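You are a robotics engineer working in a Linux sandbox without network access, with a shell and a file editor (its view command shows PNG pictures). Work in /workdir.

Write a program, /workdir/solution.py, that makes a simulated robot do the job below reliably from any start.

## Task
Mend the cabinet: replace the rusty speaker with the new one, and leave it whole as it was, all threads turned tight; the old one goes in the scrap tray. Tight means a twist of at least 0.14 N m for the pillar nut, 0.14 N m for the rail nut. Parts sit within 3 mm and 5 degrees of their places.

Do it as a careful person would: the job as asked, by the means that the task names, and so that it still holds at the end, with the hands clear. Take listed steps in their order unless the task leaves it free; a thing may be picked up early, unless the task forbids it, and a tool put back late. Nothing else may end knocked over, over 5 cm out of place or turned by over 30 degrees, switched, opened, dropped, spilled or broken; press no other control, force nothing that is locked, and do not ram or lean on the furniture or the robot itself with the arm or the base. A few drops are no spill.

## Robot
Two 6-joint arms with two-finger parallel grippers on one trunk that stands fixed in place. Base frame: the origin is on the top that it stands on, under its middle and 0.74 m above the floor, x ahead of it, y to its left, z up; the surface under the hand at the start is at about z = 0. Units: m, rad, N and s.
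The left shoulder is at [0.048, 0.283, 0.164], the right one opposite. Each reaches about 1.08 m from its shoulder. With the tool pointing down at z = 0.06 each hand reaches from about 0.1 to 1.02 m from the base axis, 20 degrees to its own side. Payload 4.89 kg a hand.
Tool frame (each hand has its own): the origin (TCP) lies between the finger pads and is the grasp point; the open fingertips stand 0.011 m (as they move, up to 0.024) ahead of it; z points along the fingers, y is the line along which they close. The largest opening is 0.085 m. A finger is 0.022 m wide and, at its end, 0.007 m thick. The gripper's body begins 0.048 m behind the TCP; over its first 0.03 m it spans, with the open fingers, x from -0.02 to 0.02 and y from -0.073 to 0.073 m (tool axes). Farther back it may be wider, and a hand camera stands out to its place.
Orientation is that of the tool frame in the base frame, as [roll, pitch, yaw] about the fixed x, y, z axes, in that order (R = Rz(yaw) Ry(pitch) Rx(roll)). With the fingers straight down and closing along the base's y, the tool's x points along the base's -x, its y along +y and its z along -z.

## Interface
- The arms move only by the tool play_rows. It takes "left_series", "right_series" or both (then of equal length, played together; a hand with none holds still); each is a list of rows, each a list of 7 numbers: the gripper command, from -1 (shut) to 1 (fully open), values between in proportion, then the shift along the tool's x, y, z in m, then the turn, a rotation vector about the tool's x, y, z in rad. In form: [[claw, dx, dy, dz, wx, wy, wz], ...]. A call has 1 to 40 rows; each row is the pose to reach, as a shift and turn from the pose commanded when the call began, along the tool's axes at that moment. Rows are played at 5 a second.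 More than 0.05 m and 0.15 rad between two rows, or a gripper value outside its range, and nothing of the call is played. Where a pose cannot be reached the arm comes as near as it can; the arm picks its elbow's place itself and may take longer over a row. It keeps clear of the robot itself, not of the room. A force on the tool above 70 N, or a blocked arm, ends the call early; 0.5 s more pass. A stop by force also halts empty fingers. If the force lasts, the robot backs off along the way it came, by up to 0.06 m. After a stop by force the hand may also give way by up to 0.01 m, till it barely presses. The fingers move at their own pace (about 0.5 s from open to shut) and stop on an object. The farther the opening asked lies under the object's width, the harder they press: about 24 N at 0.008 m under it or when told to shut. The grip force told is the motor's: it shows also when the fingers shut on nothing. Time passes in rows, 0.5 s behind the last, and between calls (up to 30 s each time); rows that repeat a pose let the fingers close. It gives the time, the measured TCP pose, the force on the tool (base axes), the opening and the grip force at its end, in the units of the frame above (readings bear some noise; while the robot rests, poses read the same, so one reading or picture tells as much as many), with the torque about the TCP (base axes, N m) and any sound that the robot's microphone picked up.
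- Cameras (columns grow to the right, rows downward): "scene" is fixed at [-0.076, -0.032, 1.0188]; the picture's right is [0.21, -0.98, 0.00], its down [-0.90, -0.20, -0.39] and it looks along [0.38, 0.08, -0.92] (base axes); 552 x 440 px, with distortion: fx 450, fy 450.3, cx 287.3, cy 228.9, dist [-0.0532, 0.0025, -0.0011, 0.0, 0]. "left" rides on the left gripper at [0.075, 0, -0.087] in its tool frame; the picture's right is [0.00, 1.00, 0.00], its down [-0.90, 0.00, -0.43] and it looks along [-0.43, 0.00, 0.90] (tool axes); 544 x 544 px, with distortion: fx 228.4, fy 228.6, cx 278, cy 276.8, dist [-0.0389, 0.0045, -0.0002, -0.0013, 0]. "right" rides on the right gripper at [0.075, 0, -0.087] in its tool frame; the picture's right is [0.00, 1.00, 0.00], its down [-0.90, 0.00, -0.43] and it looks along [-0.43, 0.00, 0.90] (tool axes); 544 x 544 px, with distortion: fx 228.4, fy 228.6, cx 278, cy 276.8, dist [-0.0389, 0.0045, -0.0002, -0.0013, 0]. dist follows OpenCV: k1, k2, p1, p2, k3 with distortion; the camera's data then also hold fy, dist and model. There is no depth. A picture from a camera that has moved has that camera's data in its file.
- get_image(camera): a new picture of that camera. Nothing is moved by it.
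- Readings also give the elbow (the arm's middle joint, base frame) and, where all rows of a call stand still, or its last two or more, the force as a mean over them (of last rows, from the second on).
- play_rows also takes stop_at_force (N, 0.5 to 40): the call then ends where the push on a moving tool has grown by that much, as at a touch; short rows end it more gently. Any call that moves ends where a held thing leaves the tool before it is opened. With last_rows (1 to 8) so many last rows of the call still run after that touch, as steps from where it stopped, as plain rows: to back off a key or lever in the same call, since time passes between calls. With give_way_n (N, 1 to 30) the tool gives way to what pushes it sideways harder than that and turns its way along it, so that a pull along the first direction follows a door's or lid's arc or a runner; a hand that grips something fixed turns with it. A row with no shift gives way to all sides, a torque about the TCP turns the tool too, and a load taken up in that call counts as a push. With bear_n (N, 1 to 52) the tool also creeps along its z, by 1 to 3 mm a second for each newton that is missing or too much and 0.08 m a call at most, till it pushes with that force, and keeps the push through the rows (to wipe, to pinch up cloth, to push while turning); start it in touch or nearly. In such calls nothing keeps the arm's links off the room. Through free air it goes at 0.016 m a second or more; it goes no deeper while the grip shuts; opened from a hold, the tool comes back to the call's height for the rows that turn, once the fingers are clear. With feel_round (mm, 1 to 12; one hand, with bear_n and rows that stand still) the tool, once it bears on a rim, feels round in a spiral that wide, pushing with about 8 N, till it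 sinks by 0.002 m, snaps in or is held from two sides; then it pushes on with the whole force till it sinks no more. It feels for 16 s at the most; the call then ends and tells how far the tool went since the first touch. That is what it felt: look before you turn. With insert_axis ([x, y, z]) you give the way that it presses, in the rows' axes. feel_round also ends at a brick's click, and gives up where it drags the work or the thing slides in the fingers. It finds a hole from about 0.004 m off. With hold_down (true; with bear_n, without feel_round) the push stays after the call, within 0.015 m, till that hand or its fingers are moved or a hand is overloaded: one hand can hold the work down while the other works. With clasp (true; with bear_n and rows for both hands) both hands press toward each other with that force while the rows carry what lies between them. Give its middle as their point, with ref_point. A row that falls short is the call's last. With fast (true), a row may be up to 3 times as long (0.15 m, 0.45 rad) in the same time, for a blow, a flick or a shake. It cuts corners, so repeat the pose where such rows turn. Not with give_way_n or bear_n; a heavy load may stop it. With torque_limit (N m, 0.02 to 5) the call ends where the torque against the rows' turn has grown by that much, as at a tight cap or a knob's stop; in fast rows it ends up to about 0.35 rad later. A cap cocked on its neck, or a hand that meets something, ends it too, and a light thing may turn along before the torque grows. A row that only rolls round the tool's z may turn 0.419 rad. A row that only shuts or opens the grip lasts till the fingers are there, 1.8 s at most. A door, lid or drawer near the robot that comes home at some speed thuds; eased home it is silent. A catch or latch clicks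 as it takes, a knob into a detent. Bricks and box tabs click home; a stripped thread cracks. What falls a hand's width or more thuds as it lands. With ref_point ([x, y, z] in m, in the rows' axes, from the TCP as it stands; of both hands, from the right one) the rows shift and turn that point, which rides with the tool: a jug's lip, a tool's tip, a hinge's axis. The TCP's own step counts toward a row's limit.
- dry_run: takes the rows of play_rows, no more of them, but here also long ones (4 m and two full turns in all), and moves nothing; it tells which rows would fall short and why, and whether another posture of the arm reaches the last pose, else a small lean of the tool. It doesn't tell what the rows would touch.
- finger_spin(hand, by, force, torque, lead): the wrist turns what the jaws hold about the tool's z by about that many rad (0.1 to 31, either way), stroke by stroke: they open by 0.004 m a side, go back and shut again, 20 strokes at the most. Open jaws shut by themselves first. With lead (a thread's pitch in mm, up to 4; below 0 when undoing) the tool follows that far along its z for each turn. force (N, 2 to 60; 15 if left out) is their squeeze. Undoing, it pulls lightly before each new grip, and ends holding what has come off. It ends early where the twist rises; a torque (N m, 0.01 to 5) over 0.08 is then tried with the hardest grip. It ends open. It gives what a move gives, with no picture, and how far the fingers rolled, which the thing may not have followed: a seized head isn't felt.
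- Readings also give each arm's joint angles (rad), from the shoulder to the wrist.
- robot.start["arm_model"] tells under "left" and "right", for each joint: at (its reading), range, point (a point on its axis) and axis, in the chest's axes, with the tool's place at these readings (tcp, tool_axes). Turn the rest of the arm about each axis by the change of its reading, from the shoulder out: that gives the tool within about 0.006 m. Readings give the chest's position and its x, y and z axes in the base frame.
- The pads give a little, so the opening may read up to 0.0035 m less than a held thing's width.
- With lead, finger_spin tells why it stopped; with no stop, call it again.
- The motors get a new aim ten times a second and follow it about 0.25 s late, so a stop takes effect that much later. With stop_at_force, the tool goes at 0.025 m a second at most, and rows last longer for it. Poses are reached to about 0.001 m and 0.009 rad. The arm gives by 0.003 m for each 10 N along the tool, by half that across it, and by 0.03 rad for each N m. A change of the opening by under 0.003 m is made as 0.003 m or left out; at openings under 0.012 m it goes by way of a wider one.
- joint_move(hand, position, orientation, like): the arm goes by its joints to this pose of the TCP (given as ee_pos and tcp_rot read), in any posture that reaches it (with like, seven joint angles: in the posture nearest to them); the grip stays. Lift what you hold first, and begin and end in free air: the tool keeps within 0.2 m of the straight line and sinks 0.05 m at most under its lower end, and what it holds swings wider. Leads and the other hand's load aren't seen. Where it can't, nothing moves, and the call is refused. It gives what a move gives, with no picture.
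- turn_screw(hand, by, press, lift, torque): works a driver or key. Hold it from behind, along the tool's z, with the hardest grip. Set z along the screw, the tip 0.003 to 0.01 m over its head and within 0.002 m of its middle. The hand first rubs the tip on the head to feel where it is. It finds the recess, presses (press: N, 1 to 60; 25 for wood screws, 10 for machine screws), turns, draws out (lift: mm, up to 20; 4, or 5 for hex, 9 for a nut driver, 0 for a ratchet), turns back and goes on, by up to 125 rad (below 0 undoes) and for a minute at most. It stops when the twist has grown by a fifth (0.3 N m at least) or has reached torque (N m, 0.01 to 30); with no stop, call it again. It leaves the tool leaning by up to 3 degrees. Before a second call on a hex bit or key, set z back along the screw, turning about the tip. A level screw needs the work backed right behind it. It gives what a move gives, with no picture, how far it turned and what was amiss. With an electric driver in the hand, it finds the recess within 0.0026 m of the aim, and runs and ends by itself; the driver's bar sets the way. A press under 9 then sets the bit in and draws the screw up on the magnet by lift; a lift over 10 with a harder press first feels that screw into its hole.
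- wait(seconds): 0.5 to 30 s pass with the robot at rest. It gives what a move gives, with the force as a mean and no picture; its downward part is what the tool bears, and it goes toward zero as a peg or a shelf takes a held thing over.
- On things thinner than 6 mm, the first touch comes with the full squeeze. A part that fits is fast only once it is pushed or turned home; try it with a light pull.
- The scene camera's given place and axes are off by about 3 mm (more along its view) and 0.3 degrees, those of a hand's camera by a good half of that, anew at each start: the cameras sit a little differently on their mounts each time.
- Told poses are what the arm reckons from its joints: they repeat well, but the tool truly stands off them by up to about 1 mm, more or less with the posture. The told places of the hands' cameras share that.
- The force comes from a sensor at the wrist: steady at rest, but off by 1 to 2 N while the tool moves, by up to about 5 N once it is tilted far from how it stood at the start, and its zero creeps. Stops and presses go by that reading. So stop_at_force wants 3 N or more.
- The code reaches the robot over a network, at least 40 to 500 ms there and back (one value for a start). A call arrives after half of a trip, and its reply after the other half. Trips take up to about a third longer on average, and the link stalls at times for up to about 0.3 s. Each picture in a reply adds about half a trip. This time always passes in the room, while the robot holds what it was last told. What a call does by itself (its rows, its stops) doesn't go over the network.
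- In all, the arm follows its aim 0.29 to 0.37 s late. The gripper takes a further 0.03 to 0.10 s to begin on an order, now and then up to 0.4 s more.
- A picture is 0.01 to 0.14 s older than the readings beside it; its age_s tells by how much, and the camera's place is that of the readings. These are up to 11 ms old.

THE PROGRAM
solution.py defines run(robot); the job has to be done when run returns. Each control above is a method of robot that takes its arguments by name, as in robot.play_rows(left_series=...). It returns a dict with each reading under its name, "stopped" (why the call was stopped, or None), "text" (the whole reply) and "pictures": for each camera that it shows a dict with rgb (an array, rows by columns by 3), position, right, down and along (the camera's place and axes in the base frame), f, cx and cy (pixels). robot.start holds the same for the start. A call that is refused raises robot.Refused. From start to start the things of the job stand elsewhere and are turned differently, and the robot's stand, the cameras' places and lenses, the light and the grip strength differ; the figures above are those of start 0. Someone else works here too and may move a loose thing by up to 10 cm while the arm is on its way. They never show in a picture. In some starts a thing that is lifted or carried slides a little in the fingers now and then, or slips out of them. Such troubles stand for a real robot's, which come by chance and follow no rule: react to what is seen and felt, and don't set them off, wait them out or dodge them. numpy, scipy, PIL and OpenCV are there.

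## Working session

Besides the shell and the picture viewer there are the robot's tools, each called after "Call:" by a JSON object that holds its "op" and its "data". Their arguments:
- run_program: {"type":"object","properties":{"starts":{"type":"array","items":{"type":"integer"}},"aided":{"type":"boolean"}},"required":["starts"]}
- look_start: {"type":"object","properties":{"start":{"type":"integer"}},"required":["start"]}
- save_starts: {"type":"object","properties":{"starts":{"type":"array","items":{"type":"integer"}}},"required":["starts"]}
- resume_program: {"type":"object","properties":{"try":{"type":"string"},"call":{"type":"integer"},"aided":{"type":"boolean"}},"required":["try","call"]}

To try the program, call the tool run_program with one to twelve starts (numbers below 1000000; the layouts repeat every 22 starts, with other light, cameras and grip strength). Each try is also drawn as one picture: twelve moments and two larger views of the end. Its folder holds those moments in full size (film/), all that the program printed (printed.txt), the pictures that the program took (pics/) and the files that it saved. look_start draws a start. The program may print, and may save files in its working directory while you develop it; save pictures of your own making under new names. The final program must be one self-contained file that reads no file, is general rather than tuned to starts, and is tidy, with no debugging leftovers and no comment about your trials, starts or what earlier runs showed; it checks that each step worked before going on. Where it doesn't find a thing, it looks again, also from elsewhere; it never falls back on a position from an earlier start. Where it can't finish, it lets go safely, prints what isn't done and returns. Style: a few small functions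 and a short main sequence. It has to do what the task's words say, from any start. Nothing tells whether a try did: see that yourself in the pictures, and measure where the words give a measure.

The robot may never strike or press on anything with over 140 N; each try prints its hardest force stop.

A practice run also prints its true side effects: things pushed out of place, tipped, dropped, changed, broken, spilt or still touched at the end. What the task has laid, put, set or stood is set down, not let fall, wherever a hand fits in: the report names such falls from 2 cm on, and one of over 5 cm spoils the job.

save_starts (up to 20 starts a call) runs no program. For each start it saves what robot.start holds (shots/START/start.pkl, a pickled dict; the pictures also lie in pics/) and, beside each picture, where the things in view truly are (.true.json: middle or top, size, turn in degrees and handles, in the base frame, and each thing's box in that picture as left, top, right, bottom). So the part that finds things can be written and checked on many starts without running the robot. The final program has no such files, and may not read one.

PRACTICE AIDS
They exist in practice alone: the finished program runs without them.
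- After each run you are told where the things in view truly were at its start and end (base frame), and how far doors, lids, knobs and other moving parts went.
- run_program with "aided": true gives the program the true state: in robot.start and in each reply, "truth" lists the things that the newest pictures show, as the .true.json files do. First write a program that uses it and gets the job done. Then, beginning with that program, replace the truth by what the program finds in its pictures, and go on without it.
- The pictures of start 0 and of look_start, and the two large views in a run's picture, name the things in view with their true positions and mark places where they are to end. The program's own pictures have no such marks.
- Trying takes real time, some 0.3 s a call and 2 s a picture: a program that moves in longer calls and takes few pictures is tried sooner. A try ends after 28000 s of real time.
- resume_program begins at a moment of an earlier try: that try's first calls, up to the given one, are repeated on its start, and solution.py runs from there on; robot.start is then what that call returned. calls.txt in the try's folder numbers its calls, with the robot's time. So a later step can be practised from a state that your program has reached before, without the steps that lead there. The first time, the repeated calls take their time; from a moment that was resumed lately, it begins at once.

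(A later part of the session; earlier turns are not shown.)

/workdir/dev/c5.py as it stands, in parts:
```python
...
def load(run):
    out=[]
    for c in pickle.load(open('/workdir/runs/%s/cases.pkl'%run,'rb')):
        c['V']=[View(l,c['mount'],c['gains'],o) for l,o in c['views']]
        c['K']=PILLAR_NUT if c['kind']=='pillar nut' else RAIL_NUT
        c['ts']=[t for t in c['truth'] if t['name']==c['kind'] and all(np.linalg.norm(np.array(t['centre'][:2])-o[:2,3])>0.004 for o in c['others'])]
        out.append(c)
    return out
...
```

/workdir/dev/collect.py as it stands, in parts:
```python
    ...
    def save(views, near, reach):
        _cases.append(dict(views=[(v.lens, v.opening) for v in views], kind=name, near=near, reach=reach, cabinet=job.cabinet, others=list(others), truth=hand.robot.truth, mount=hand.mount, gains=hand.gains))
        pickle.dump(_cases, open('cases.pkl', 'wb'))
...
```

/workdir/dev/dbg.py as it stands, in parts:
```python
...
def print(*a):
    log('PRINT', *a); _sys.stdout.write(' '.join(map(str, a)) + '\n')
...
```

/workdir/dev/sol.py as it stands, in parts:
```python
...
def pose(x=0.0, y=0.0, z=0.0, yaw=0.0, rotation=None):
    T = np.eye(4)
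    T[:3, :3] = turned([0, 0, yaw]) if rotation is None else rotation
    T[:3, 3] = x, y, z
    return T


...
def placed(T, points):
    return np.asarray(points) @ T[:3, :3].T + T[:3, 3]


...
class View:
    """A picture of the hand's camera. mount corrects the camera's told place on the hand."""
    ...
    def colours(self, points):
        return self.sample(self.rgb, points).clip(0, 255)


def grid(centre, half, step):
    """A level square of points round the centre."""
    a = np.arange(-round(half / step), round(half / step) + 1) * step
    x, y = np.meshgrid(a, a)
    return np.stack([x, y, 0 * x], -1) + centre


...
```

```bash
cd /workdir; sed -n 800,1200p dev/sol.py
```

```text
    def take_out(self, part):
        """Takes a part off its studs in the cabinet."""
        hand, kind = self.hand, part.kind
        self.find_cabinet()
        home = pose(z=THREAD * part.loose) @ self.cabinet @ part.home
        hand.travel(pose(z=0.035) @ home @ kind.grasp, kind.opening)
        view = hand.look()
        T = refine(view, kind, home) if kind in NUTS else home if stands_at(view, kind, home) else None
        if T is None or hand.go(T @ kind.grasp, step=0.005, stop_at_force=8):
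            raise Astray(f"the {part.name} isn't in its place")
        if kind in NUTS:
            unscrew(hand, kind)
            part.loose = True
        hand.hold(part)
        hand.lift()
        if kind in NUTS:
            hand.roll(heading(T) - hand.wrist)

    def note_terminal(self):
        """The new speaker's terminal has to point where the old one's does."""
        yaw = terminal_yaw(self.find_cabinet(), self.cabinet @ self.old.home)
        if yaw is None:
            self.hand.travel(self.cabinet @ pose(z=HIGH, yaw=np.pi))
            yaw = terminal_yaw(self.hand.look(), self.cabinet @ self.old.home)
        if yaw is None:
            raise Trouble("the old speaker's terminal doesn't show")
        quarters = np.round((yaw - heading(self.cabinet)) / (np.pi / 2))
        self.old.home = self.new.home = pose(*self.old.home[:3, 3], quarters * np.pi / 2)

    def pick_up(self, part, near=None):
        """Finds a part on the bench and takes it."""
        hand, kind = self.hand, part.kind
        near = part.at if near is None else near
        others = [placed(nut.at, nut.kind.top) for nut in self.parked_nuts(part)]
        for T in self.search(part.name, kind, near, others):
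            if apart(T, ARM_BASE) < KEEP_OUT:
                raise Astray(f"the {part.name} stands too near the arm's base")
            hand.travel(at_height(T @ kind.grasp, 0.11), kind.opening)
            T = find(hand.look(), kind, T, 0.02)
            if T is not None:
                hand.go(pose(z=0.02) @ T @ kind.grasp)
                if not hand.go(T @ kind.grasp, step=0.005, stop_at_force=8):
                    break
        hand.hold(part)
        if kind in NUTS:
            view = hand.picture()
            seen = refine(view, kind, T)
            part.held = part.held if seen is None else inv(view.hand) @ seen
        hand.lift()
        if part.at is None:
            part.at = T

    def take_fallen(self, part, T):
        """Takes a speaker or rail that rests on something at about T. One that has to be fitted gets a new, exact grasp."""
        hand, kind = self.hand, part.kind
        hand.travel(T @ pose(z=0.05) @ kind.grasp, kind.opening + 0.01)
        seen = settle(hand.look(), kind, T, [0])
        hand.go((T if seen is None else seen) @ kind.grasp, step=0.005, stop_at_force=6)
        hand.hold(part)
        hand.lift()
        hand.rise()
        hand.go(pose(*hand.aim[:3, 3], heading(hand.aim)))
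        if part is not self.old:
            self.park(part)
            self.pick_up(part)

    def other_nuts(self, part):
        """The poses of the tops of all nuts but this one."""
        nuts = [nut for nut in self.rail_nuts + self.pillar_nuts if nut is not part]
        return [(self.cabinet @ nut.home if nut.at is None else nut.at) @ pose(*nut.kind.top) for nut in nuts]

    def obstacles(self, part):
        """Blocks that stand for what the hand could meet while it reaches for a fallen nut."""
        blocks = [(pose(y=y, z=0.084), 0.134, 0.005) for y in (0.098, -0.098)] + [(pose(x, z=0.084), 0.005, 0.103) for x in (0.128, -0.128)]
        blocks += [(at_height(nut.home, nut.stud_top), 0.003, 0.003) for nut in self.pillar_nuts]
        blocks += [(pose(z=0.068), 0.026, 0.026), (self.new.home @ pose(0.05, 0, 0.012), 0.007, 0.013)]
        blocks += [(pose(z=0.096), 0.139, 0.026)] * (self.rail.at is None)
        return [(self.cabinet @ T, x, y) for T, x, y in blocks] + [(T, 0.012, 0.012) for T in self.other_nuts(part)] + [TRUNK]

    def seize(self, part, points, axis, least_angle, best_angle=np.pi):
        """Takes a fallen nut at that one of the points on its axis, and from that side, where there is most room.

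        Tells the angle by which the nut's top points off the hand's z toward the camera, and how far the hand stopped short.
        """
        def cost(T, angle):
            awkward = 0.03 * lean(T) ** 2 + 0.2 * T[2, 1] ** 2 + 0.05 * gap(T, pose(*np.mean(points, 0))) + 0.1 * max(angle - best_angle, 0)
            tried = sum(gap(T, miss) < 0.01 and np.abs(T - miss).max() < 0.3 for miss in self.misses)
            return crowding(T @ pose(z=0.012), blocks) + awkward + 0.01 * tried

        hand, blocks, nut = self.hand, self.obstacles(part), frame([0, 0, 0], axis, [0.01, 0, -1])
        ways = [(nut @ pose(yaw=roll) @ pitched(-angle), angle) for roll in np.arange(48) * np.pi / 24 for angle in np.arange(least_angle, np.pi, 0.09)]
        grasp, angle = min(((pose(*point) @ T, angle) for T, angle in ways if lean(T) < 0.62 for point in points), key=lambda way: cost(*way))
        hand.travel(grasp @ pose(z=0.12), part.kind.opening + 0.002)
        if hand.go(grasp @ pose(z=0.003), step=0.005, stop_at_force=5):
            hand.play(row(hand.asked, 0.002))
        self.misses.append(grasp)
        hand.hold(part, 0.014)
        short = (inv(grasp) @ hand.aim)[2, 3]
        if hand.go(hand.aim @ pose(z=0.08), step=0.01, stop_at_force=8):
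            raise Astray(f"the {part.name} doesn't come free")
        self.misses.clear()
        return angle, short

    def release(self, part, T, above):
        """Lowers the hand toward T until it or the nut touches the bench, lets go and draws back."""
        hand, upright = self.hand, pose(*T[:2, 3], HIGH, heading(T))
        hand.travel(upright)
        hand.travel(pose(z=above) @ T)
        hand.touch(pose(z=-0.008) @ T)
        hand.let_go(part)
        hand.play(row(hand.asked, 0.04))
        hand.travel(upright)

    def turn_up(self, part, head, axis):
        """Turns a fallen nut as far toward upright as the hand can. A lying pillar is first laid where there is room for that."""
        length = part.kind.top[2] - HEAD
        room = apart(pose(*head), TURNING_SPOT) < 0.04 and (axis[0] > 0.8 or part.kind is RAIL_NUT)
        if part.kind is PILLAR_NUT and axis[2] < 0.6 and not room:
            angle, _ = self.seize(part, head - np.outer(np.linspace(0, length, 7), axis), axis, -np.pi)
            self.release(part, TURNING_SPOT @ pose(-length / 2, 0, 0.02, np.pi * (angle < 0)), 0.04)
        else:
            angle, short = self.seize(part, [head], axis, -0.54, TILTING - 0.1 if room else np.pi)
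            spot = TURNING_SPOT @ pose(z=length + HEAD / 2, yaw=np.pi * (angle > -0.1))
            self.release(part, spot @ pitched(-min(angle, TILTING)) @ pose(z=short), 0.02)

    def spot_nut(self, part, near):
        """Looks for a fallen nut near a place, then farther off. Tells the middle of its head and the pictures that show it."""
        for place in near, self.cabinet, *FARTHER_OFF:
            views = self.hand.look_round(place)
            head, _, score = locate_nut(views, part.kind, place, 0.15, self.cabinet, self.other_nuts(part))
            if score > 0.2:
                return head, views
        raise Trouble(f"the {part.name} isn't found")

    def right_nut(self, part, near):
        """Finds a fallen nut and sees to it that it stands upright on the bench, within reach. Tells where."""
        for _ in range(6):
            head, views = self.spot_nut(part, near)
            near = pose(*head[:2], 0, -1.8)
            close = self.hand.look_round(near, max(head[2] + 0.12, 0.15))
            standing = standing_nut(close, part.kind, near)
            head, axis = standing or locate_nut(views + close, part.kind, near, 0.02, self.cabinet, self.other_nuts(part), toppled=True)[:2]
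            if standing and axis[2] > 0 and apart(near, ARM_BASE) > KEEP_OUT + 0.005:
                return near
            self.turn_up(part, head, axis)
            near = TURNING_SPOT
        raise Trouble(f"the {part.name} can't be stood up")

    def retrieve(self, part):
        """Takes a part anew from wherever it has come to lie."""
        hand, kind = self.hand, part.kind
        near = pose(*hand.pose[:2, 3], 0, heading(hand.pose))
        if kind in NUTS:
            if apart(near, self.cabinet @ part.home) < 0.02:
                try:
                    return self.take_out(part)
                except Astray as trouble:
                    print(trouble)
                    hand.let_go(part)
            near = self.right_nut(part, near)
        else:
            T = locate(hand.look_round(near), kind, near)
            if T is not None:
                top = placed(T, kind.top)
                if top[2] > kind.top[2] + 0.006:
                    return self.take_fallen(part, T)
                near = pose(*top[:2], 0, heading(T))
        self.pick_up(part, near)

    def set_down(self, part):
        """Lowers the held part until it stands in its place on the bench, lets go and checks that it stays."""
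        hand, T = self.hand, part.at
        hand.look()
        hand.go(hand.carrying(pose(z=0.012) @ T))
        for _ in range(3):
            if hand.touch(hand.carrying(pose(z=-0.008) @ T)) and (hand.pose @ part.held)[2, 3] < T[2, 3] + 0.003:
                break
        hand.let_go(part)
        hand.rise(0.12)
        view = hand.look()
        if not stands_at(view, part.kind, T):
            raise Astray(f"the {part.name} doesn't stand where it was put")
        return view

    def park(self, part):
        self.hand.travel(at_height(self.hand.carrying(part.at), HIGH))
        self.set_down(part)

    def scrap(self, part):
        """Sets the held speaker down in the tray."""
        hand, elsewhere = self.hand, self.search("scrap tray", TRAY)
        while True:
            tray = at_height(part.at, 0)
            hand.travel(hand.carrying(pose(z=0.05) @ tray))
            if refine(hand.look(), TRAY, tray) is not None:
                break
            part.at = at_height(next(elsewhere), TRAY_FLOOR)
        if refine(self.set_down(part), TRAY, tray) is None:
            raise Astray(f"the {part.name} isn't in the tray")

    def line_up(self, part, T):
        """Moves the held part to T, correcting by sight until its holes stand true."""
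        hand, ends = self.hand, part.kind.outline[:, :3] * [1, 1, 0]
        for _ in range(4):
            hand.go(hand.carrying(T))
            if np.abs(placed(hand.look().hand @ part.held, ends) - placed(T, ends))[:, :2].max() < 0.0004:
                return

    def put_over_studs(self, part):
        """Lowers the held part over its studs, feeling round for them if need be. Tells whether it went down."""
        hand = self.hand
        self.find_cabinet()
        T = self.cabinet @ part.home
        self.line_up(part, at_height(T, part.stud_top + 0.008))
        hand.touch(hand.carrying(at_height(T, part.stud_top - 0.005)))
        for feel in {}, {"feel_round": 3}:
            if (hand.pose @ part.held)[2, 3] > part.stud_top - 0.0035:
                hand.play(row(hand.asked) * 2, bear_n=6, **feel)
        tilt = lean(part.held)
        sunk = (hand.look().hand @ part.held)[2, 3] < part.stud_top - 0.0035
        if not sunk or abs(lean(part.held) - tilt) > 0.02:
            return False
        rest = T[2, 3] + THREAD * part.loose
        if hand.push < 3:
            hand.touch(pose(z=rest - 0.004 - (hand.aim @ part.held)[2, 3]) @ hand.aim)
        return abs((hand.pose @ part.held)[2, 3] - rest) < 0.0025

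    def put_in(self, part):
        """Puts the held part into its place; a nut is started on its thread."""
        hand, kind = self.hand, part.kind
        hand.play(row(hand.asked) * 3)
        slack = hand.push
        for _ in range(3):
            if self.put_over_studs(part):
                if kind not in NUTS:
                    return
                hand.play(rolls(SHUT, 0, -2 * EIGHTH, -0.0005))
                if on_thread(hand, slack):
                    return
            hand.lift()
        self.park(part)
        raise Astray(f"the {part.name} doesn't go onto its studs")

    def fasten(self, part):
        """Lets go of a part in its place, checks that it sits there, and turns a nut down tight."""
        hand, kind, T = self.hand, part.kind, self.cabinet @ part.home
        hand.let_go(part)
        if kind in NUTS:
            top = bore(hand.look(), placed(T, kind.top + [0, 0, THREAD - PITCH / 4]))
            if top is not None:
                hand.go(pose(*top[:2], top[2] - kind.top[2], heading(hand.aim)) @ kind.grasp)
            run_down(hand, kind)
            tighten(hand, kind)
            hand.rise(hand.aim[2, 3] + 0.03)
            hand.roll(heading(T) - hand.wrist)
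        else:
            hand.rise(hand.aim[2, 3] + 0.04)
            if not stands_at(hand.look(), kind, T):
                raise Astray(f"the {part.name} doesn't sit in its place")

    def move(self, part, take, *steps):
        """Takes a part and does the steps with it, taking it anew whenever it goes astray."""
        for _ in range(6):
            try:
                for step in take, *steps:
                    step(part)
                return
            except Astray as trouble:
                print(trouble)
                self.hand.let_go(part)
                take = self.retrieve
        raise Trouble(f"the {part.name} keeps going astray")

    def remove(self, part):
        part.at = self.free_spot(part)
        self.move(part, self.take_out, self.park)

    def discard(self, part):
        part.at = at_height(next(self.search("scrap tray", TRAY)), TRAY_FLOOR)
        self.note_terminal()
        self.move(part, self.take_out, self.scrap)

    def install(self, part):
        self.move(part, self.pick_up, self.put_in, self.fasten)
        part.at = None

    def finish(self):
        """Sets down whatever is still held and takes the hand clear."""
        if self.hand.part:
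            self.park(self.hand.part)
        self.hand.rise(0.3)


def run(robot):
    job = Job(robot)
    steps = [(job.remove, part) for part in [*job.rail_nuts, job.rail, *job.pillar_nuts]] + [(job.discard, job.old)]
    steps += [(job.install, part) for part in [job.new, *job.pillar_nuts, job.rail, *job.rail_nuts]]
    try:
        job.survey()
        while steps:
            action, part = steps[0]
            action(part)
            steps.pop(0)
        print("The speaker is replaced and all nuts are tight.")
    except (Trouble, robot.Refused) as trouble:
        print(f"Stopped: {trouble}. Not done:", ", ".join(f"{action.__name__} {part.name}" for action, part in steps))
    try:
        job.finish()
    except (Trouble, robot.Refused) as trouble:
        print(f"The hand could not be cleared: {trouble}.")
```

```bash
cd /workdir; ls runs | tail -15; cat dev/tr3.py; echo ----; cat dev/dbg.py; echo ----; cat runs/031_start60/printed.txt | head -50; grep -n "" runs/031_start60/log.txt | tail -80 | cut -c1-220
```

```text
030_start49
030_start50
030_start51
031_start52
031_start53
031_start54
031_start55
031_start56
031_start57
031_start58
031_start59
031_start60
031_start61
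031_start62
031_start63
def _run(robot):
    global _job
    job = _job = Job(robot); job.slip = Slipper(job.hand); hand = job.hand
    rnd = random.Random(int(hand.pose[0, 3] * 1e5) + int(hand.gains[0] * 1e4))
    job.survey()
    def dropping(part, take, k, *steps):
        def first(p):
            job.slip.left = k; take(p)
        log('TRIAL', part.name, k); n = robot.n
        job.move(part, first, *steps); job.slip.left = None
        print('ok', part.name, k, robot.n - n)
    r, p = rnd.choice(job.rail_nuts), rnd.choice(job.pillar_nuts)
    _unscrew = unscrew
    def quiet(h, kind):
        k, job.slip.left = job.slip.left, None
        _unscrew(h, kind); job.slip.left = k
    globals()['unscrew'] = quiet
    try:
        r.at = job.free_spot(r); dropping(r, job.take_out, rnd.randint(12, 18), job.park)
        job.remove([n for n in job.rail_nuts if n is not r][0])
        job.rail.at = job.free_spot(job.rail); dropping(job.rail, job.take_out, rnd.randint(5, 14), job.park)
        for q in job.pillar_nuts:
            if q is p:
                p.at = job.free_spot(p); dropping(p, job.take_out, rnd.randint(12, 17), job.park)
            else: job.remove(q)
        job.old.at = at_height(next(job.search("scrap tray", TRAY)), TRAY_FLOOR); job.note_terminal()
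        dropping(job.old, job.take_out, rnd.randint(6, 12), job.scrap)
        dropping(job.new, job.pick_up, rnd.randint(7, 13), job.put_in, job.fasten)
    except (Trouble, robot.Refused) as t:
        print('FAILED', t)
----


import sys as _sys
_LOG = open('log.txt', 'w')
def log(*a):
    _LOG.write(' '.join(str(np.round(x, 4).tolist()).replace(' ', '') if isinstance(x, (np.ndarray, float)) else str(x) for x in a) + '\n'); _LOG.flush()
def mm(T):
    return '(%.1f %.1f %.1f | %.2f %.2f %.2f)' % (*T[:3, 3] * 1e3, *np.degrees(Rotation.from_matrix(T[:3, :3]).as_euler('xyz')))
def _who():
    f, names = _sys._getframe(2), []
    while f and f.f_code.co_name != 'run':
        names.append(f.f_code.co_name); f = f.f_back
    return '.'.join(n for n in names[::-1][-3:] if not n.startswith('_'))
class _Spy:
    def __init__(s, robot): s.r, s.start, s.n, s.truth, s.seen, s.Refused = robot, robot.start, 0, None, {}, robot.Refused
    def __getattr__(s, name):
        def call(**kw):
            r = getattr(s.r, name)(**kw); s.n += 1
            if name == 'get_image':
                s.truth = r.get('truth'); out = []
                for t in s.truth or []:
                    if 'centre' in t and t['name'] != 'leaflet':
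                        k = (t['name'], tuple(t['centre']), t['yaw'], t['tilt'])
                        if k not in s.seen: s.seen[k] = 1; out.append('%s %s y%d t%d' % (t['name'][:8], (np.array(t['centre']) * 1e3).round().astype(int).tolist(), t['yaw'], t['tilt']))
                log(s.n, _who(), 'LOOK', '; '.join(out).replace(', ', ','))
            elif 'right_ee_pos' in r:
                g = lambda k: r['right_' + k]
                extra = [l for l in r['text'].split('\n') if not l.startswith(('left', 'right', 'chest', 't:', 'head', 'stopped')) and l.strip()]
                log(s.n, _who(), 't%.0f' % r['t'], np.array(g('ee_pos')) * 1e3, 'q%.2f' % (g('joint angles')[0] - g('joint angles')[6] - np.pi), 'F', np.round(r.get('right_mean force', g('wrist_force')), 1), 'T', np.array(g('ft_torque')),
                    'w%.1f' % (g('width') * 1e3), 'g%.0f' % g('gripper_force'), {k: v for k, v in kw.items() if 'series' not in k} or '', (r['stopped'] or '').replace('stopped in row ','STOP').replace(' (right hand)','')[:48], [e[-60:] for e in extra] or '')
            return r
        return call
def _trace(name):
    f = globals()[name]
    def _g(*a, **k):
        r = f(*a, **k); show = lambda x: mm(x) if isinstance(x, np.ndarray) and x.shape == (4, 4) else (np.round(x * 1e3, 2).tolist() if isinstance(x, np.ndarray) else (round(float(x), 2) if isinstance(x, float) else x))
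        log('    =', name, *([show(x) for x in r] if isinstance(r, (tuple, list)) else [show(r)])); return r
    globals()[name] = _g
for _n in ('settle', 'stands_at', 'refine', 'bore', 'in_hand', 'calibrate', 'bare', 'find', 'locate', 'locate_nut'):
    if _n in globals(): _trace(_n)
_fit = fit
_best = []
def fit(*a, **k):
    r = _fit(*a, **k)
    if k.get('level', True): log('    = fit', mm(r[0]), round(float(r[1]), 2))
    else: _best.append(round(float(r[1]), 2))
    return r
_settle = settle
def settle(*a):
    _best.clear(); r = _settle(*a); log('    = agree', sorted(set(_best))[::-1][:5]); return r
_run = run
def print(*a):
    log('PRINT', *a); _sys.stdout.write(' '.join(map(str, a)) + '\n')
def run(robot):
    _run(_Spy(robot))
----
.
FAILED the hand did not get where it was sent
44:20 take_out.look.picture LOOK 
45:    = bore [191.26, -176.27, 113.0]
46:    = refine (191.3 -176.3 96.0 | 0.00 0.00 -88.69)
47:21 go.play t32 [191.7,-176.0,122.7] q-1.55 F [-0.3,0.2,0.2] T [-0.01,-0.06,0.01] w32.5 g0 {'stop_at_force': 8}  
48:22 unscrew.play t33 [191.8,-176.0,122.8] q-1.55 F [-0.1,0.0,0.3] T [0.0,-0.01,0.01] w32.5 g0   
49:23 unscrew.play t41 [191.2,-176.1,123.6] q0.33 F [1.0,1.0,-5.8] T [0.11,-0.18,0.01] w22.4 g33   
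50:24 unscrew.play t49 [191.4,-176.2,124.3] q0.45 F [0.3,1.5,-5.7] T [-0.08,-0.14,0.01] w24.1 g33   
51:25 unscrew.play t58 [191.4,-176.2,124.8] q0.40 F [0.6,1.3,-6.2] T [0.02,-0.04,-0.02] w23.2 g33   
52:26 unscrew.play t66 [191.5,-176.1,125.9] q0.35 F [0.8,1.0,-5.8] T [0.02,-0.04,-0.01] w23.2 g32   
53:27 unscrew.play t74 [191.9,-176.1,126.8] q0.30 F [0.5,1.3,-5.6] T [0.02,-0.04,0.02] w23.5 g32   
54:28 unscrew.play t83 [191.6,-176.0,127.7] q0.42 F [0.1,0.5,-5.9] T [0.01,-0.13,0.0] w23.2 g32   
55:29 unscrew.play t91 [191.9,-176.2,130.1] q0.38 F [-0.5,0.2,-0.2] T [-0.05,-0.06,-0.01] w23.5 g32   
56:30 on_thread.play t93 [191.9,-176.1,132.0] q0.38 F [-0.0,0.4,-0.3] T [-0.04,-0.01,-0.01] w23.5 g33   
57:31 on_thread.play t94 [191.7,-176.3,133.9] q0.38 F [-0.3,0.3,-0.4] T [-0.04,-0.04,-0.01] w23.5 g33   
58:32 grip.play t95 [191.7,-176.3,133.9] q0.38 F [-0.3,0.2,-0.4] T [-0.01,-0.03,-0.01] w23.5 g33   
59:33 go.play t97 [191.1,-176.0,159.5] q0.37 F [0.0,0.2,-0.4] T [-0.02,-0.01,-0.02] w23.5 g33 {'stop_at_force': 6}  
60:34 roll.play t99 [191.2,-176.0,159.1] q-1.55 F [-0.4,0.2,0.0] T [-0.02,-0.04,-0.01] w23.5 g33   
61:35 go.play t100 [191.2,-176.2,199.5] q-1.54 F [-0.1,0.1,0.0] T [-0.01,-0.02,-0.03] w23.5 g33   
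62:36 go.play t102 [303.5,-466.7,200.0] q-1.74 F [-0.5,0.6,0.4] T [-0.09,-0.08,-0.01] w34.4 g0   ['heard: thud']
63:37 go.play t103 [303.5,-466.5,200.2] q-1.74 F [-0.2,0.4,0.3] T [-0.01,-0.03,0.0] w0.0 g24   
64:PRINT .
65:38 grip.play t104 [303.5,-466.5,200.1] q-1.74 F [-0.2,0.4,0.3] T [-0.04,-0.04,0.0] w31.9 g0   
66:39 go.play t106 [306.4,-465.7,290.1] q-2.09 F [-0.3,0.1,0.2] T [-0.01,-0.05,0.0] w31.9 g0   
67:40 spot_nut.look_round.picture LOOK back rai [188,-48,90] y-89 t0; pillar n [145,-7,50] y-89 t0; pillar n [229,-5,50] y-89 t0; pillar n [147,-91,50] y-89 t0; pillar n [231,-89,50] y-89 t0; rail nut [185,81,104] y-89 t
68:41 go.play t109 [305.8,-466.8,289.8] q-3.90 F [-0.3,0.5,0.3] T [-0.06,-0.04,-0.01] w31.9 g0   
69:42 spot_nut.look_round.picture LOOK 
70:43 go.play t112 [305.6,-466.7,290.2] q-5.70 F [0.1,0.3,-0.2] T [-0.03,-0.01,-0.01] w31.9 g0   
71:44 spot_nut.look_round.picture LOOK 
72:    = locate_nut [214.01, -325.05, 5.5] [-0.0, -0.0, -1000.0] 0.59
73:   est [214, -325, 9] t180 s0.59 true [213, -324, 9] t180
74:45 go.play t117 [271.8,-288.4,199.7] q-5.12 F [0.3,-0.1,-0.3] T [0.02,0.01,-0.01] w31.9 g0   
75:46 go.play t118 [272.5,-289.0,149.9] q-5.12 F [-0.4,0.0,0.6] T [0.02,-0.07,0.0] w31.9 g0   
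76:47 right_nut.look_round.picture LOOK 
77:48 go.play t122 [273.2,-288.8,149.8] q-3.31 F [-0.1,0.1,0.5] T [-0.01,-0.03,-0.01] w31.9 g0   
78:49 right_nut.look_round.picture LOOK 
79:50 go.play t126 [272.7,-288.4,150.1] q-1.52 F [-0.3,0.2,-0.2] T [-0.03,-0.04,0.0] w31.9 g0   
80:51 right_nut.look_round.picture LOOK 
81:    = bore [213.31, -322.99, 17.0]
82:    = bore [213.03, -323.43, 17.0]
83:    = bore [213.05, -323.72, 17.0]
84:52 go.play t128 [272.2,-288.7,199.9] q-1.52 F [-0.2,0.3,-0.2] T [-0.03,-0.03,0.0] w31.9 g0   
85:53 go.play t131 [252.2,-307.0,199.9] q-2.77 F [0.4,0.3,0.4] T [-0.01,0.03,0.06] w34.7 g0   
86:54 go.play t132 [252.2,-307.2,123.5] q-2.77 F [0.5,0.2,1.3] T [0.01,0.01,0.07] w34.7 g0   
87:55 go.play t137 [220.6,-320.6,32.4] q-2.78 F [-0.2,0.0,1.1] T [0.03,-0.08,0.08] w34.7 g0 {'stop_at_force': 5}  
88:56 go.play t138 [217.8,-321.3,25.7] q-2.78 F [-0.4,0.8,3.8] T [-0.06,-0.07,0.09] w34.7 g1 {'stop_at_force': 5} STOP4: the force on the tool changed by as much  
89:57 seize.play t139 [218.6,-321.9,26.9] q-2.78 F [-0.1,0.4,0.5] T [-0.04,-0.02,0.09] w34.4 g0   
90:58 grip.play t140 [218.6,-321.9,27.0] q-2.78 F [-0.2,0.3,1.0] T [-0.04,-0.07,0.11] w23.2 g33   
91:59 go.play t144 [244.8,-310.1,102.1] q-2.77 F [-0.2,0.2,0.0] T [0.0,-0.02,0.06] w23.2 g33 {'stop_at_force': 8}  
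92:60 go.play t145 [243.7,-309.9,199.3] q-2.77 F [0.0,0.0,0.0] T [0.03,-0.01,0.06] w23.2 g33   
93:61 go.play t147 [376.3,-484.8,200.0] q-3.14 F [-0.5,0.4,0.0] T [-0.07,-0.08,0.01] w23.2 g33   
94:62 go.play t148 [376.4,-485.0,200.7] q-3.17 F [0.1,0.1,0.3] T [-0.01,0.02,0.07] w23.2 g33   
95:63 go.play t150 [376.1,-485.2,47.9] q-3.17 F [0.0,-0.1,0.8] T [0.01,-0.03,0.06] w23.2 g33   
96:64 go.play t152 [376.6,-485.3,26.9] q-3.17 F [-0.1,0.0,1.6] T [0.01,-0.07,0.07] w23.2 g33 {'stop_at_force': 4} STOP10: the force on the tool changed by as much 
97:65 grip.play t154 [376.6,-485.3,26.9] q-3.17 F [-0.0,-0.3,1.0] T [0.06,-0.03,0.05] w32.5 g0   
98:66 release.play t155 [390.5,-485.0,65.1] q-3.17 F [-0.1,0.0,0.5] T [0.01,-0.03,0.04] w32.5 g0   
99:67 go.play t156 [389.9,-484.6,199.8] q-3.17 F [-0.3,0.1,0.1] T [-0.02,-0.02,0.07] w32.5 g0   
100:68 go.play t157 [376.0,-483.8,199.9] q-3.14 F [0.2,0.4,0.0] T [-0.05,0.0,0.0] w32.5 g0   
101:69 go.play t160 [369.7,-483.9,289.6] q-1.98 F [-0.1,0.1,-0.7] T [-0.02,-0.03,-0.02] w32.5 g0   
102:70 spot_nut.look_round.picture LOOK rail nut [371,-485,9] y-36 t180
103:71 go.play t163 [369.5,-484.8,290.0] q-3.79 F [0.0,0.0,-0.3] T [0.0,-0.01,0.0] w32.5 g0   
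104:72 spot_nut.look_round.picture LOOK 
105:73 go.play t167 [370.6,-485.0,290.5] q-5.58 F [0.1,0.3,0.3] T [-0.03,0.01,-0.01] w32.5 g0   
106:74 spot_nut.look_round.picture LOOK 
107:    = locate_nut [370.07, -484.74, 5.5] [-0.0, -0.0, -1000.0] 0.48
108:   est [370, -485, 9] t180 s0.48 true [371, -485, 9] t180
109:75 go.play t171 [370.0,-485.3,200.3] q-5.58 F [-0.2,0.4,0.6] T [-0.04,-0.03,0.01] w31.9 g0   
110:76 go.play t172 [370.2,-485.2,149.7] q-5.58 F [-0.3,0.1,0.8] T [0.0,-0.06,-0.01] w31.9 g0   
111:77 right_nut.look_round.picture LOOK 
112:78 go.play t176 [370.3,-484.2,149.9] q-3.78 F [-0.3,-0.2,0.6] T [0.05,-0.05,0.0] w32.5 g0   
113:79 right_nut.look_round.picture LOOK 
114:80 go.play t179 [370.6,-484.3,150.2] q-1.98 F [0.0,0.4,0.1] T [-0.05,-0.01,0.0] w32.5 g0   
115:81 right_nut.look_round.picture LOOK 
116:    = bore [370.73, -485.6, 17.0]
117:    = bore [370.56, -485.55, 17.0]
118:    = bore [370.46, -485.58, 17.0]
119:82 go.play t181 [370.0,-484.2,200.6] q-1.98 F [0.0,0.0,-0.7] T [0.01,-0.01,0.0] w32.5 g0   
120:83 go.play t185 [347.1,-429.0,200.4] q-4.25 F [0.0,0.5,0.4] T [0.03,-0.04,-0.05] w35.3 g0   
121:84 go.play t186 [346.8,-429.9,109.2] q-4.25 F [-0.3,0.2,1.0] T [0.1,-0.06,-0.02] w35.3 g0   
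122:85 go.play t190 [358.3,-457.8,57.9] q-4.24 F [-0.5,0.9,1.0] T [0.02,-0.08,-0.03] w35.3 g0 {'stop_at_force': 5}  
123:PRINT FAILED the hand did not get where it was sent
```

```bash
cd /workdir; ls shots | head -30 | tr '\n' ' '; ls shots/0 shots/0/pics 2>/dev/null; python3 - <<'E'
import json,glob
f=sorted(glob.glob('/workdir/shots/*/pics/*scene*.true.json'))[0]
print(f); d=json.load(open(f))
for t in (d if isinstance(d,list) else d.get('things',d)): print(t)
E
cat dev/ed.py; cat dev/c5.py; cat dev/c15.py; for s in 52 56 63; do grep -n "est \[" runs/031_start$s/log.txt | head -12; grep -m1 "= fit" runs/031_start$s/log.txt; done
```

```text
0 1 10 11 12 13 14 15 16 17 18 19 2 20 21 3 4 5 6 7 8 9 shots/0:
pics
start.pkl

shots/0/pics:
000_left.json
000_left.png
000_left.true.json
000_right.json
000_right.png
000_right.true.json
000_scene.json
000_scene.png
000_scene.true.json
/workdir/shots/0/pics/000_scene.true.json
{'name': 'practice cabinet', 'centre': [0.2, -0.043, 0.054], 'size': [0.27, 0.235, 0.107], 'yaw': -96.0, 'tilt': 0, 'foot_top_z': [0.0, 0.107], 'box': [240, 228, 388, 361]}
{'name': 'new speaker', 'centre': [0.081, 0.194, 0.026], 'size': [0.104, 0.104, 0.052], 'yaw': -62.0, 'tilt': 0, 'foot_top_z': [0.0, 0.052], 'box': [176, 293, 230, 350]}
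{'name': 'back rail', 'centre': [0.187, -0.042, 0.09], 'size': [0.278, 0.052, 0.012], 'yaw': -96.0, 'tilt': 0, 'foot_top_z': [0.084, 0.096], 'box': [250, 257, 384, 320]}
{'name': 'pillar nut', 'centre': [0.15, 0.004, 0.05], 'size': [0.022, 0.022, 0.062], 'yaw': -96.0, 'tilt': 0, 'foot_top_z': [0.019, 0.081], 'box': [286, 296, 297, 311]}
{'name': 'pillar nut', 'centre': [0.233, -0.004, 0.05], 'size': [0.022, 0.022, 0.062], 'yaw': -96.0, 'tilt': 0, 'foot_top_z': [0.019, 0.081], 'box': [297, 260, 309, 272]}
{'name': 'pillar nut', 'centre': [0.141, -0.079, 0.05], 'size': [0.022, 0.022, 0.062], 'yaw': -96.0, 'tilt': 0, 'foot_top_z': [0.019, 0.081], 'box': [323, 308, 335, 323]}
{'name': 'pillar nut', 'centre': [0.225, -0.088, 0.05], 'size': [0.022, 0.022, 0.062], 'yaw': -96.0, 'tilt': 0, 'foot_top_z': [0.019, 0.081], 'box': [334, 271, 346, 283]}
{'name': 'rail nut', 'centre': [0.2, 0.087, 0.104], 'size': [0.022, 0.022, 0.017], 'yaw': -96.0, 'tilt': 0, 'foot_top_z': [0.096, 0.113], 'box': [253, 261, 264, 273]}
{'name': 'rail nut', 'centre': [0.174, -0.17, 0.104], 'size': [0.022, 0.022, 0.017], 'yaw': -96.0, 'tilt': 0, 'foot_top_z': [0.096, 0.113], 'box': [370, 298, 383, 310]}
{'name': 'rusty speaker', 'centre': [0.187, -0.042, 0.042], 'size': [0.104, 0.104, 0.052], 'yaw': -96.0, 'tilt': 0, 'foot_top_z': [0.016, 0.068], 'box': [286, 271, 335, 325]}
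{'name': 'scrap tray', 'top': [0.243, 0.25, 0.004], 'size': [0.148, 0.138], 'yaw': -90.0}
{'name': 'leaflet', 'centre': [0.521, 0.088, 0.133], 'size': [0.42, 0.193, 0.265], 'yaw': -104.0, 'tilt': 0, 'foot_top_z': [0.0, 0.265], 'box': [200, 49, 395, 228]}
{'name': 'scrap tray', 'centre': [0.243, 0.25, 0.014], 'size': [0.16, 0.15, 0.028], 'yaw': -90.0, 'tilt': 0, 'foot_top_z': [0.0, 0.028], 'box': [156, 212, 238, 286]}
class Ed:
    def __init__(s,f='/workdir/dev/sol.py'): s.f=f; s.s=open(f).read()
    def rep(s,a,b):
        assert s.s.count(a)==1,(s.s.count(a),a)
        s.s=s.s.replace(a,b)
    def between(s,a,b,new):
        assert s.s.count(a)==1,(s.s.count(a),a)
        i=s.s.index(a); j=s.s.index(b,i+1)
        s.s=s.s[:i]+new+s.s[j:]
    def save(s): open(s.f,'w').write(s.s)
from t3 import *
import pickle,time,sol
def load(run):
    out=[]
    for c in pickle.load(open('/workdir/runs/%s/cases.pkl'%run,'rb')):
        c['V']=[View(l,c['mount'],c['gains'],o) for l,o in c['views']]
        c['K']=PILLAR_NUT if c['kind']=='pillar nut' else RAIL_NUT
        c['ts']=[t for t in c['truth'] if t['name']==c['kind'] and all(np.linalg.norm(np.array(t['centre'][:2])-o[:2,3])>0.004 for o in c['others'])]
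        out.append(c)
    return out
def draw(c,res,mask=grey,half=None):
    out=[];kind=c['K']
    for v in c['V']:
        im=np.repeat((v.mask(mask)*255).astype(np.uint8)[...,None],3,2); im=(0.35*im+0.65*v.rgb.clip(0,255)).astype(np.uint8)
        for h,a,*s in res:
            p=v.project(np.array([h+a*0.0055,h-a*(kind.top[2]-0.0055)])).round().astype(int)
            cv2.line(im,tuple(p[0]),tuple(p[1]),(255,0,0),1); cv2.circle(im,tuple(p[0]),1,(255,0,0),-1)
        out.append(im[:330])
    return np.hstack(out)
def tell(c,r):
    if r is None: return 'none'
    k=c['K']; ce=r[0]-r[1]*(k.top[2]/2-0.0055)
    return 'est %s t%.0f %s true %s'%(np.round(ce*1e3).astype(int).tolist(),np.degrees(np.arccos(r[1][2])),['%.2f'%s for s in r[2:]],['%s t%d'%(np.round(np.array(t['centre'])*1e3).astype(int).tolist(),t['tilt']) for t in c['ts']])
def go(c): return sol.locate_nut(c['V'],c['K'],c['near'],c['reach'],c['cabinet'],c['others'])
if __name__=='__main__':
    cs=load(sys.argv[1]); ims=[]
    for i in map(int,sys.argv[2:]):
        t=time.time(); r=go(cs[i]); print(i,tell(cs[i],r),'%.1fs'%(time.time()-t)); ims.append(draw(cs[i],[] if r is None else [r]))
    Image.fromarray(np.vstack(ims)).save('/tmp/m.png')
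from c5 import *
import time
for run in ('029_start89','024_start40','025_start79','026_start79'):
    cs=load(run)
    for i,c in enumerate(cs[:34] if run[:3]=='029' else cs[:14]):
        if run[:3]!='029' and c['reach']<0.05: continue
        r=sol.locate_nut(c['V'],c['K'],c['near'],c['reach'],c['cabinet'],c['others'],c['reach']<0.05)
        print(run[:3],i,c['kind'][:4],c['reach'],tell(c,r)[:150],np.round(r[1],2))
73:   est [224, -117, 105] t89 s0.37 true [178, -151, 26] t47
84:   est [224, -115, 105] t93 s0.22 true [178, -151, 26] t47
100:   est [236, -176, 44] t179 s0.56 true [178, -151, 26] t47
112:   est [236, -176, 44] t180 s0.46 true [178, -151, 26] t47
129:   est [236, -174, 56] t92 s0.46 true [178, -151, 26] t47
141:   est [236, -175, 54] t90 s0.43 true [178, -151, 26] t47
158:   est [236, -175, 55] t90 s0.47 true [178, -151, 26] t47
170:   est [236, -175, 56] t89 s0.43 true [178, -151, 26] t47
187:   est [237, -174, 51] t91 s0.48 true [178, -151, 26] t47
199:   est [236, -175, 54] t90 s0.43 true [178, -151, 26] t47
    = fit (179.0 -65.2 0.0 | -0.00 -0.00 -87.65) 0.82
74:   est [267, -119, 52] t91 s0.46 true [281, -7, 27] t90
86:   est [266, -118, 53] t90 s0.41 true [281, -7, 27] t90
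103:   est [266, -118, 53] t90 s0.44 true [281, -7, 27] t90
115:   est [266, -118, 53] t90 s0.40 true [281, -7, 27] t90
132:   est [267, -119, 54] t90 s0.46 true [281, -7, 27] t90
144:   est [266, -118, 55] t90 s0.41 true [281, -7, 27] t90
161:   est [266, -118, 55] t90 s0.45 true [281, -7, 27] t90
173:   est [266, -118, 55] t90 s0.41 true [281, -7, 27] t90
190:   est [267, -119, 53] t91 s0.44 true [281, -7, 27] t90
202:   est [266, -118, 54] t90 s0.40 true [281, -7, 27] t90
    = fit (208.5 -9.3 0.0 | 0.00 -0.00 -86.70) 0.91
74:   est [261, -126, 38] t179 s0.39 true [269, -120, 27] t61
86:   est [260, -127, 58] t90 s0.33 true [269, -120, 27] t61
103:   est [259, -128, 57] t89 s0.50 true [269, -120, 27] t61
115:   est [259, -128, 57] t90 s0.43 true [269, -120, 27] t61
132:   est [263, -123, 36] t90 s0.50 true [269, -120, 27] t61
144:   est [259, -128, 55] t90 s0.40 true [269, -120, 27] t61
161:   est [262, -124, 47] t90 s0.50 true [269, -120, 27] t61
173:   est [263, -124, 46] t93 s0.41 true [269, -120, 27] t61
190:   est [259, -127, 52] t90 s0.46 true [269, -120, 27] t61
202:   est [259, -127, 57] t89 s0.41 true [269, -120, 27] t61
    = fit (210.8 -13.8 0.0 | 0.00 0.00 -91.00) 0.91
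```

```bash
cd /workdir/dev; cat t3.py; cat > c20.py <<'E'
from t3 import *
import json,glob,pickle
ims=[]
for s in range(22):
    d=json.load(open(f'/workdir/shots/{s}/pics/000_scene.true.json'))
    c=[t for t in d if t['name']=='back rail'][0]
    st=pickle.load(open(f'/workdir/shots/{s}/start.pkl','rb'))['pictures']['scene']
    v=View(st,np.zeros(6),np.ones(3),0.08)
    T=pose(*c['centre'][:2],0.06,np.radians(c['yaw']))
    p=placed(T,grid(0,0.15,0.001).reshape(-1,3)).reshape(301,301,3)
    ims.append(v.colours(p).astype(np.uint8)[30:270]); print(s,c['yaw'],end='; ')
ims+= [ims[0]*0]*2
Image.fromarray(np.vstack([np.hstack(ims[i:i+6]) for i in range(0,24,6)])).save('/tmp/m.png')
E
python3 c20.py
```

```text
import sys,json,re,glob
sys.path.insert(0,'/workdir/dev')
import numpy as np, cv2
from PIL import Image
from sol import *
def mount_of(run):
    for l in open(run+'/log.txt'):
        if '= calibrate' in l: return np.array(json.loads(re.search(r'\[[^\]]*\]',l).group(0)))/1e3
    return np.zeros(6)
def V(f,opening=0.032,mount=None,gains=None):
    c=json.load(open(f.replace('.png','.json')))
    c['rgb']=np.array(Image.open(f).convert('RGB'))
    return View(c, mount_of(f.split('/pics')[0]) if mount is None else mount, white_balance(np.array(Image.open(f.split('/pics')[0]+'/pics/000_right.png').convert('RGB')).astype(float)) if gains is None else gains, opening)
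def looks(run):
    "pairs (picture file, log line, following lines, last width)"
    L=open(run+'/log.txt').read().split('\n'); out=[]; w=0.085
    files=[f for f in sorted(glob.glob(run+'/pics/*_right.png')) if '/000_' not in f]
    for i,l in enumerate(L):
        m=re.search(r' w(\d+\.\d) g',l)
        if m: w=float(m.group(1))/1e3
        if ' LOOK' in l:
            j=i+1
            while j<len(L) and L[j].startswith('    ='): j+=1
            out.append((l,L[i+1:j],w))
    assert len(files)==len(out),(len(files),len(out))
    return [(f,)+o for f,o in zip(files,out)]
def mm(T):
    return 'None' if T is None else '(%.1f %.1f %.1f | %.2f %.2f %.2f)' % (*T[:3, 3] * 1e3, *np.degrees(Rotation.from_matrix(T[:3, :3]).as_euler('xyz')))Traceback (most recent call last):
  File "/workdir/dev/c20.py", line 6, in <module>
    c=[t for t in d if t['name']=='back rail'][0]
                       ~^^^^^^^^
TypeError: string indices must be integers, not 'str'
```

View /tmp/m.png

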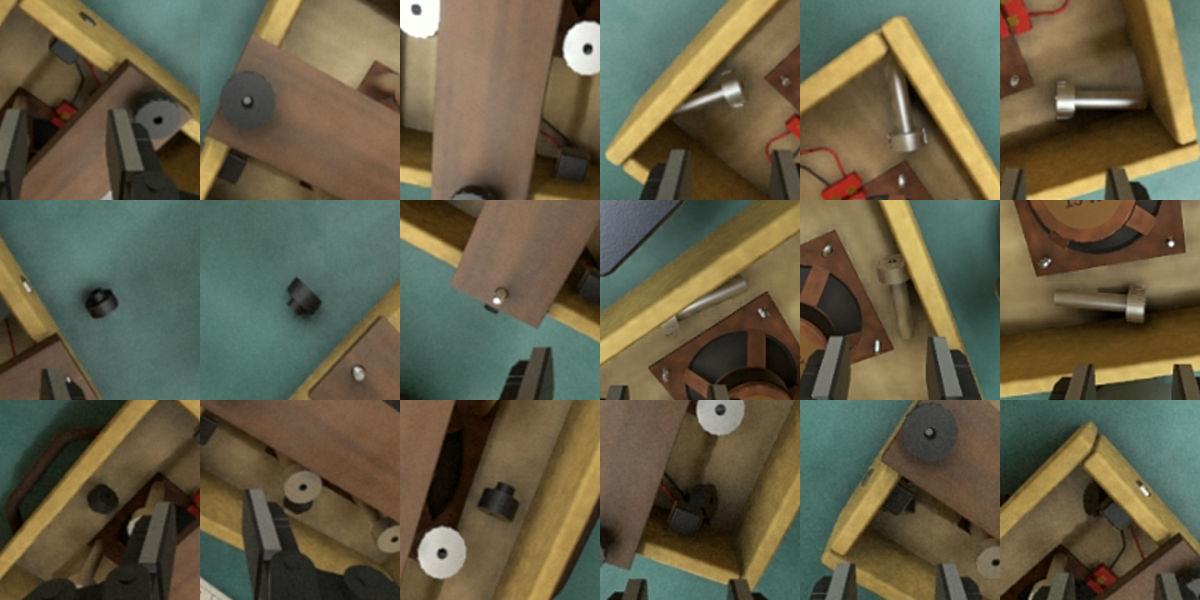

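```bash
cd /workdir/dev; sed -i "s/c=\[t for t in d if/d=d['things'] if isinstance(d,dict) else d; c=[t for t in d if/" c20.py; python3 c20.py
```

```text
0 -96.0; 1 -92.0; 2 -88.0; 3 -72.0; 4 -91.0; 5 -93.0; 6 -88.0; 7 -85.0; 8 -87.0; 9 -79.0; 10 -109.0; 11 -101.0; 12 -87.0; 13 -81.0; 14 -91.0; 15 -97.0; 16 -89.0; 17 -97.0; 18 -92.0; 19 -91.0; 20 -81.0; 21 -109.0; 
```

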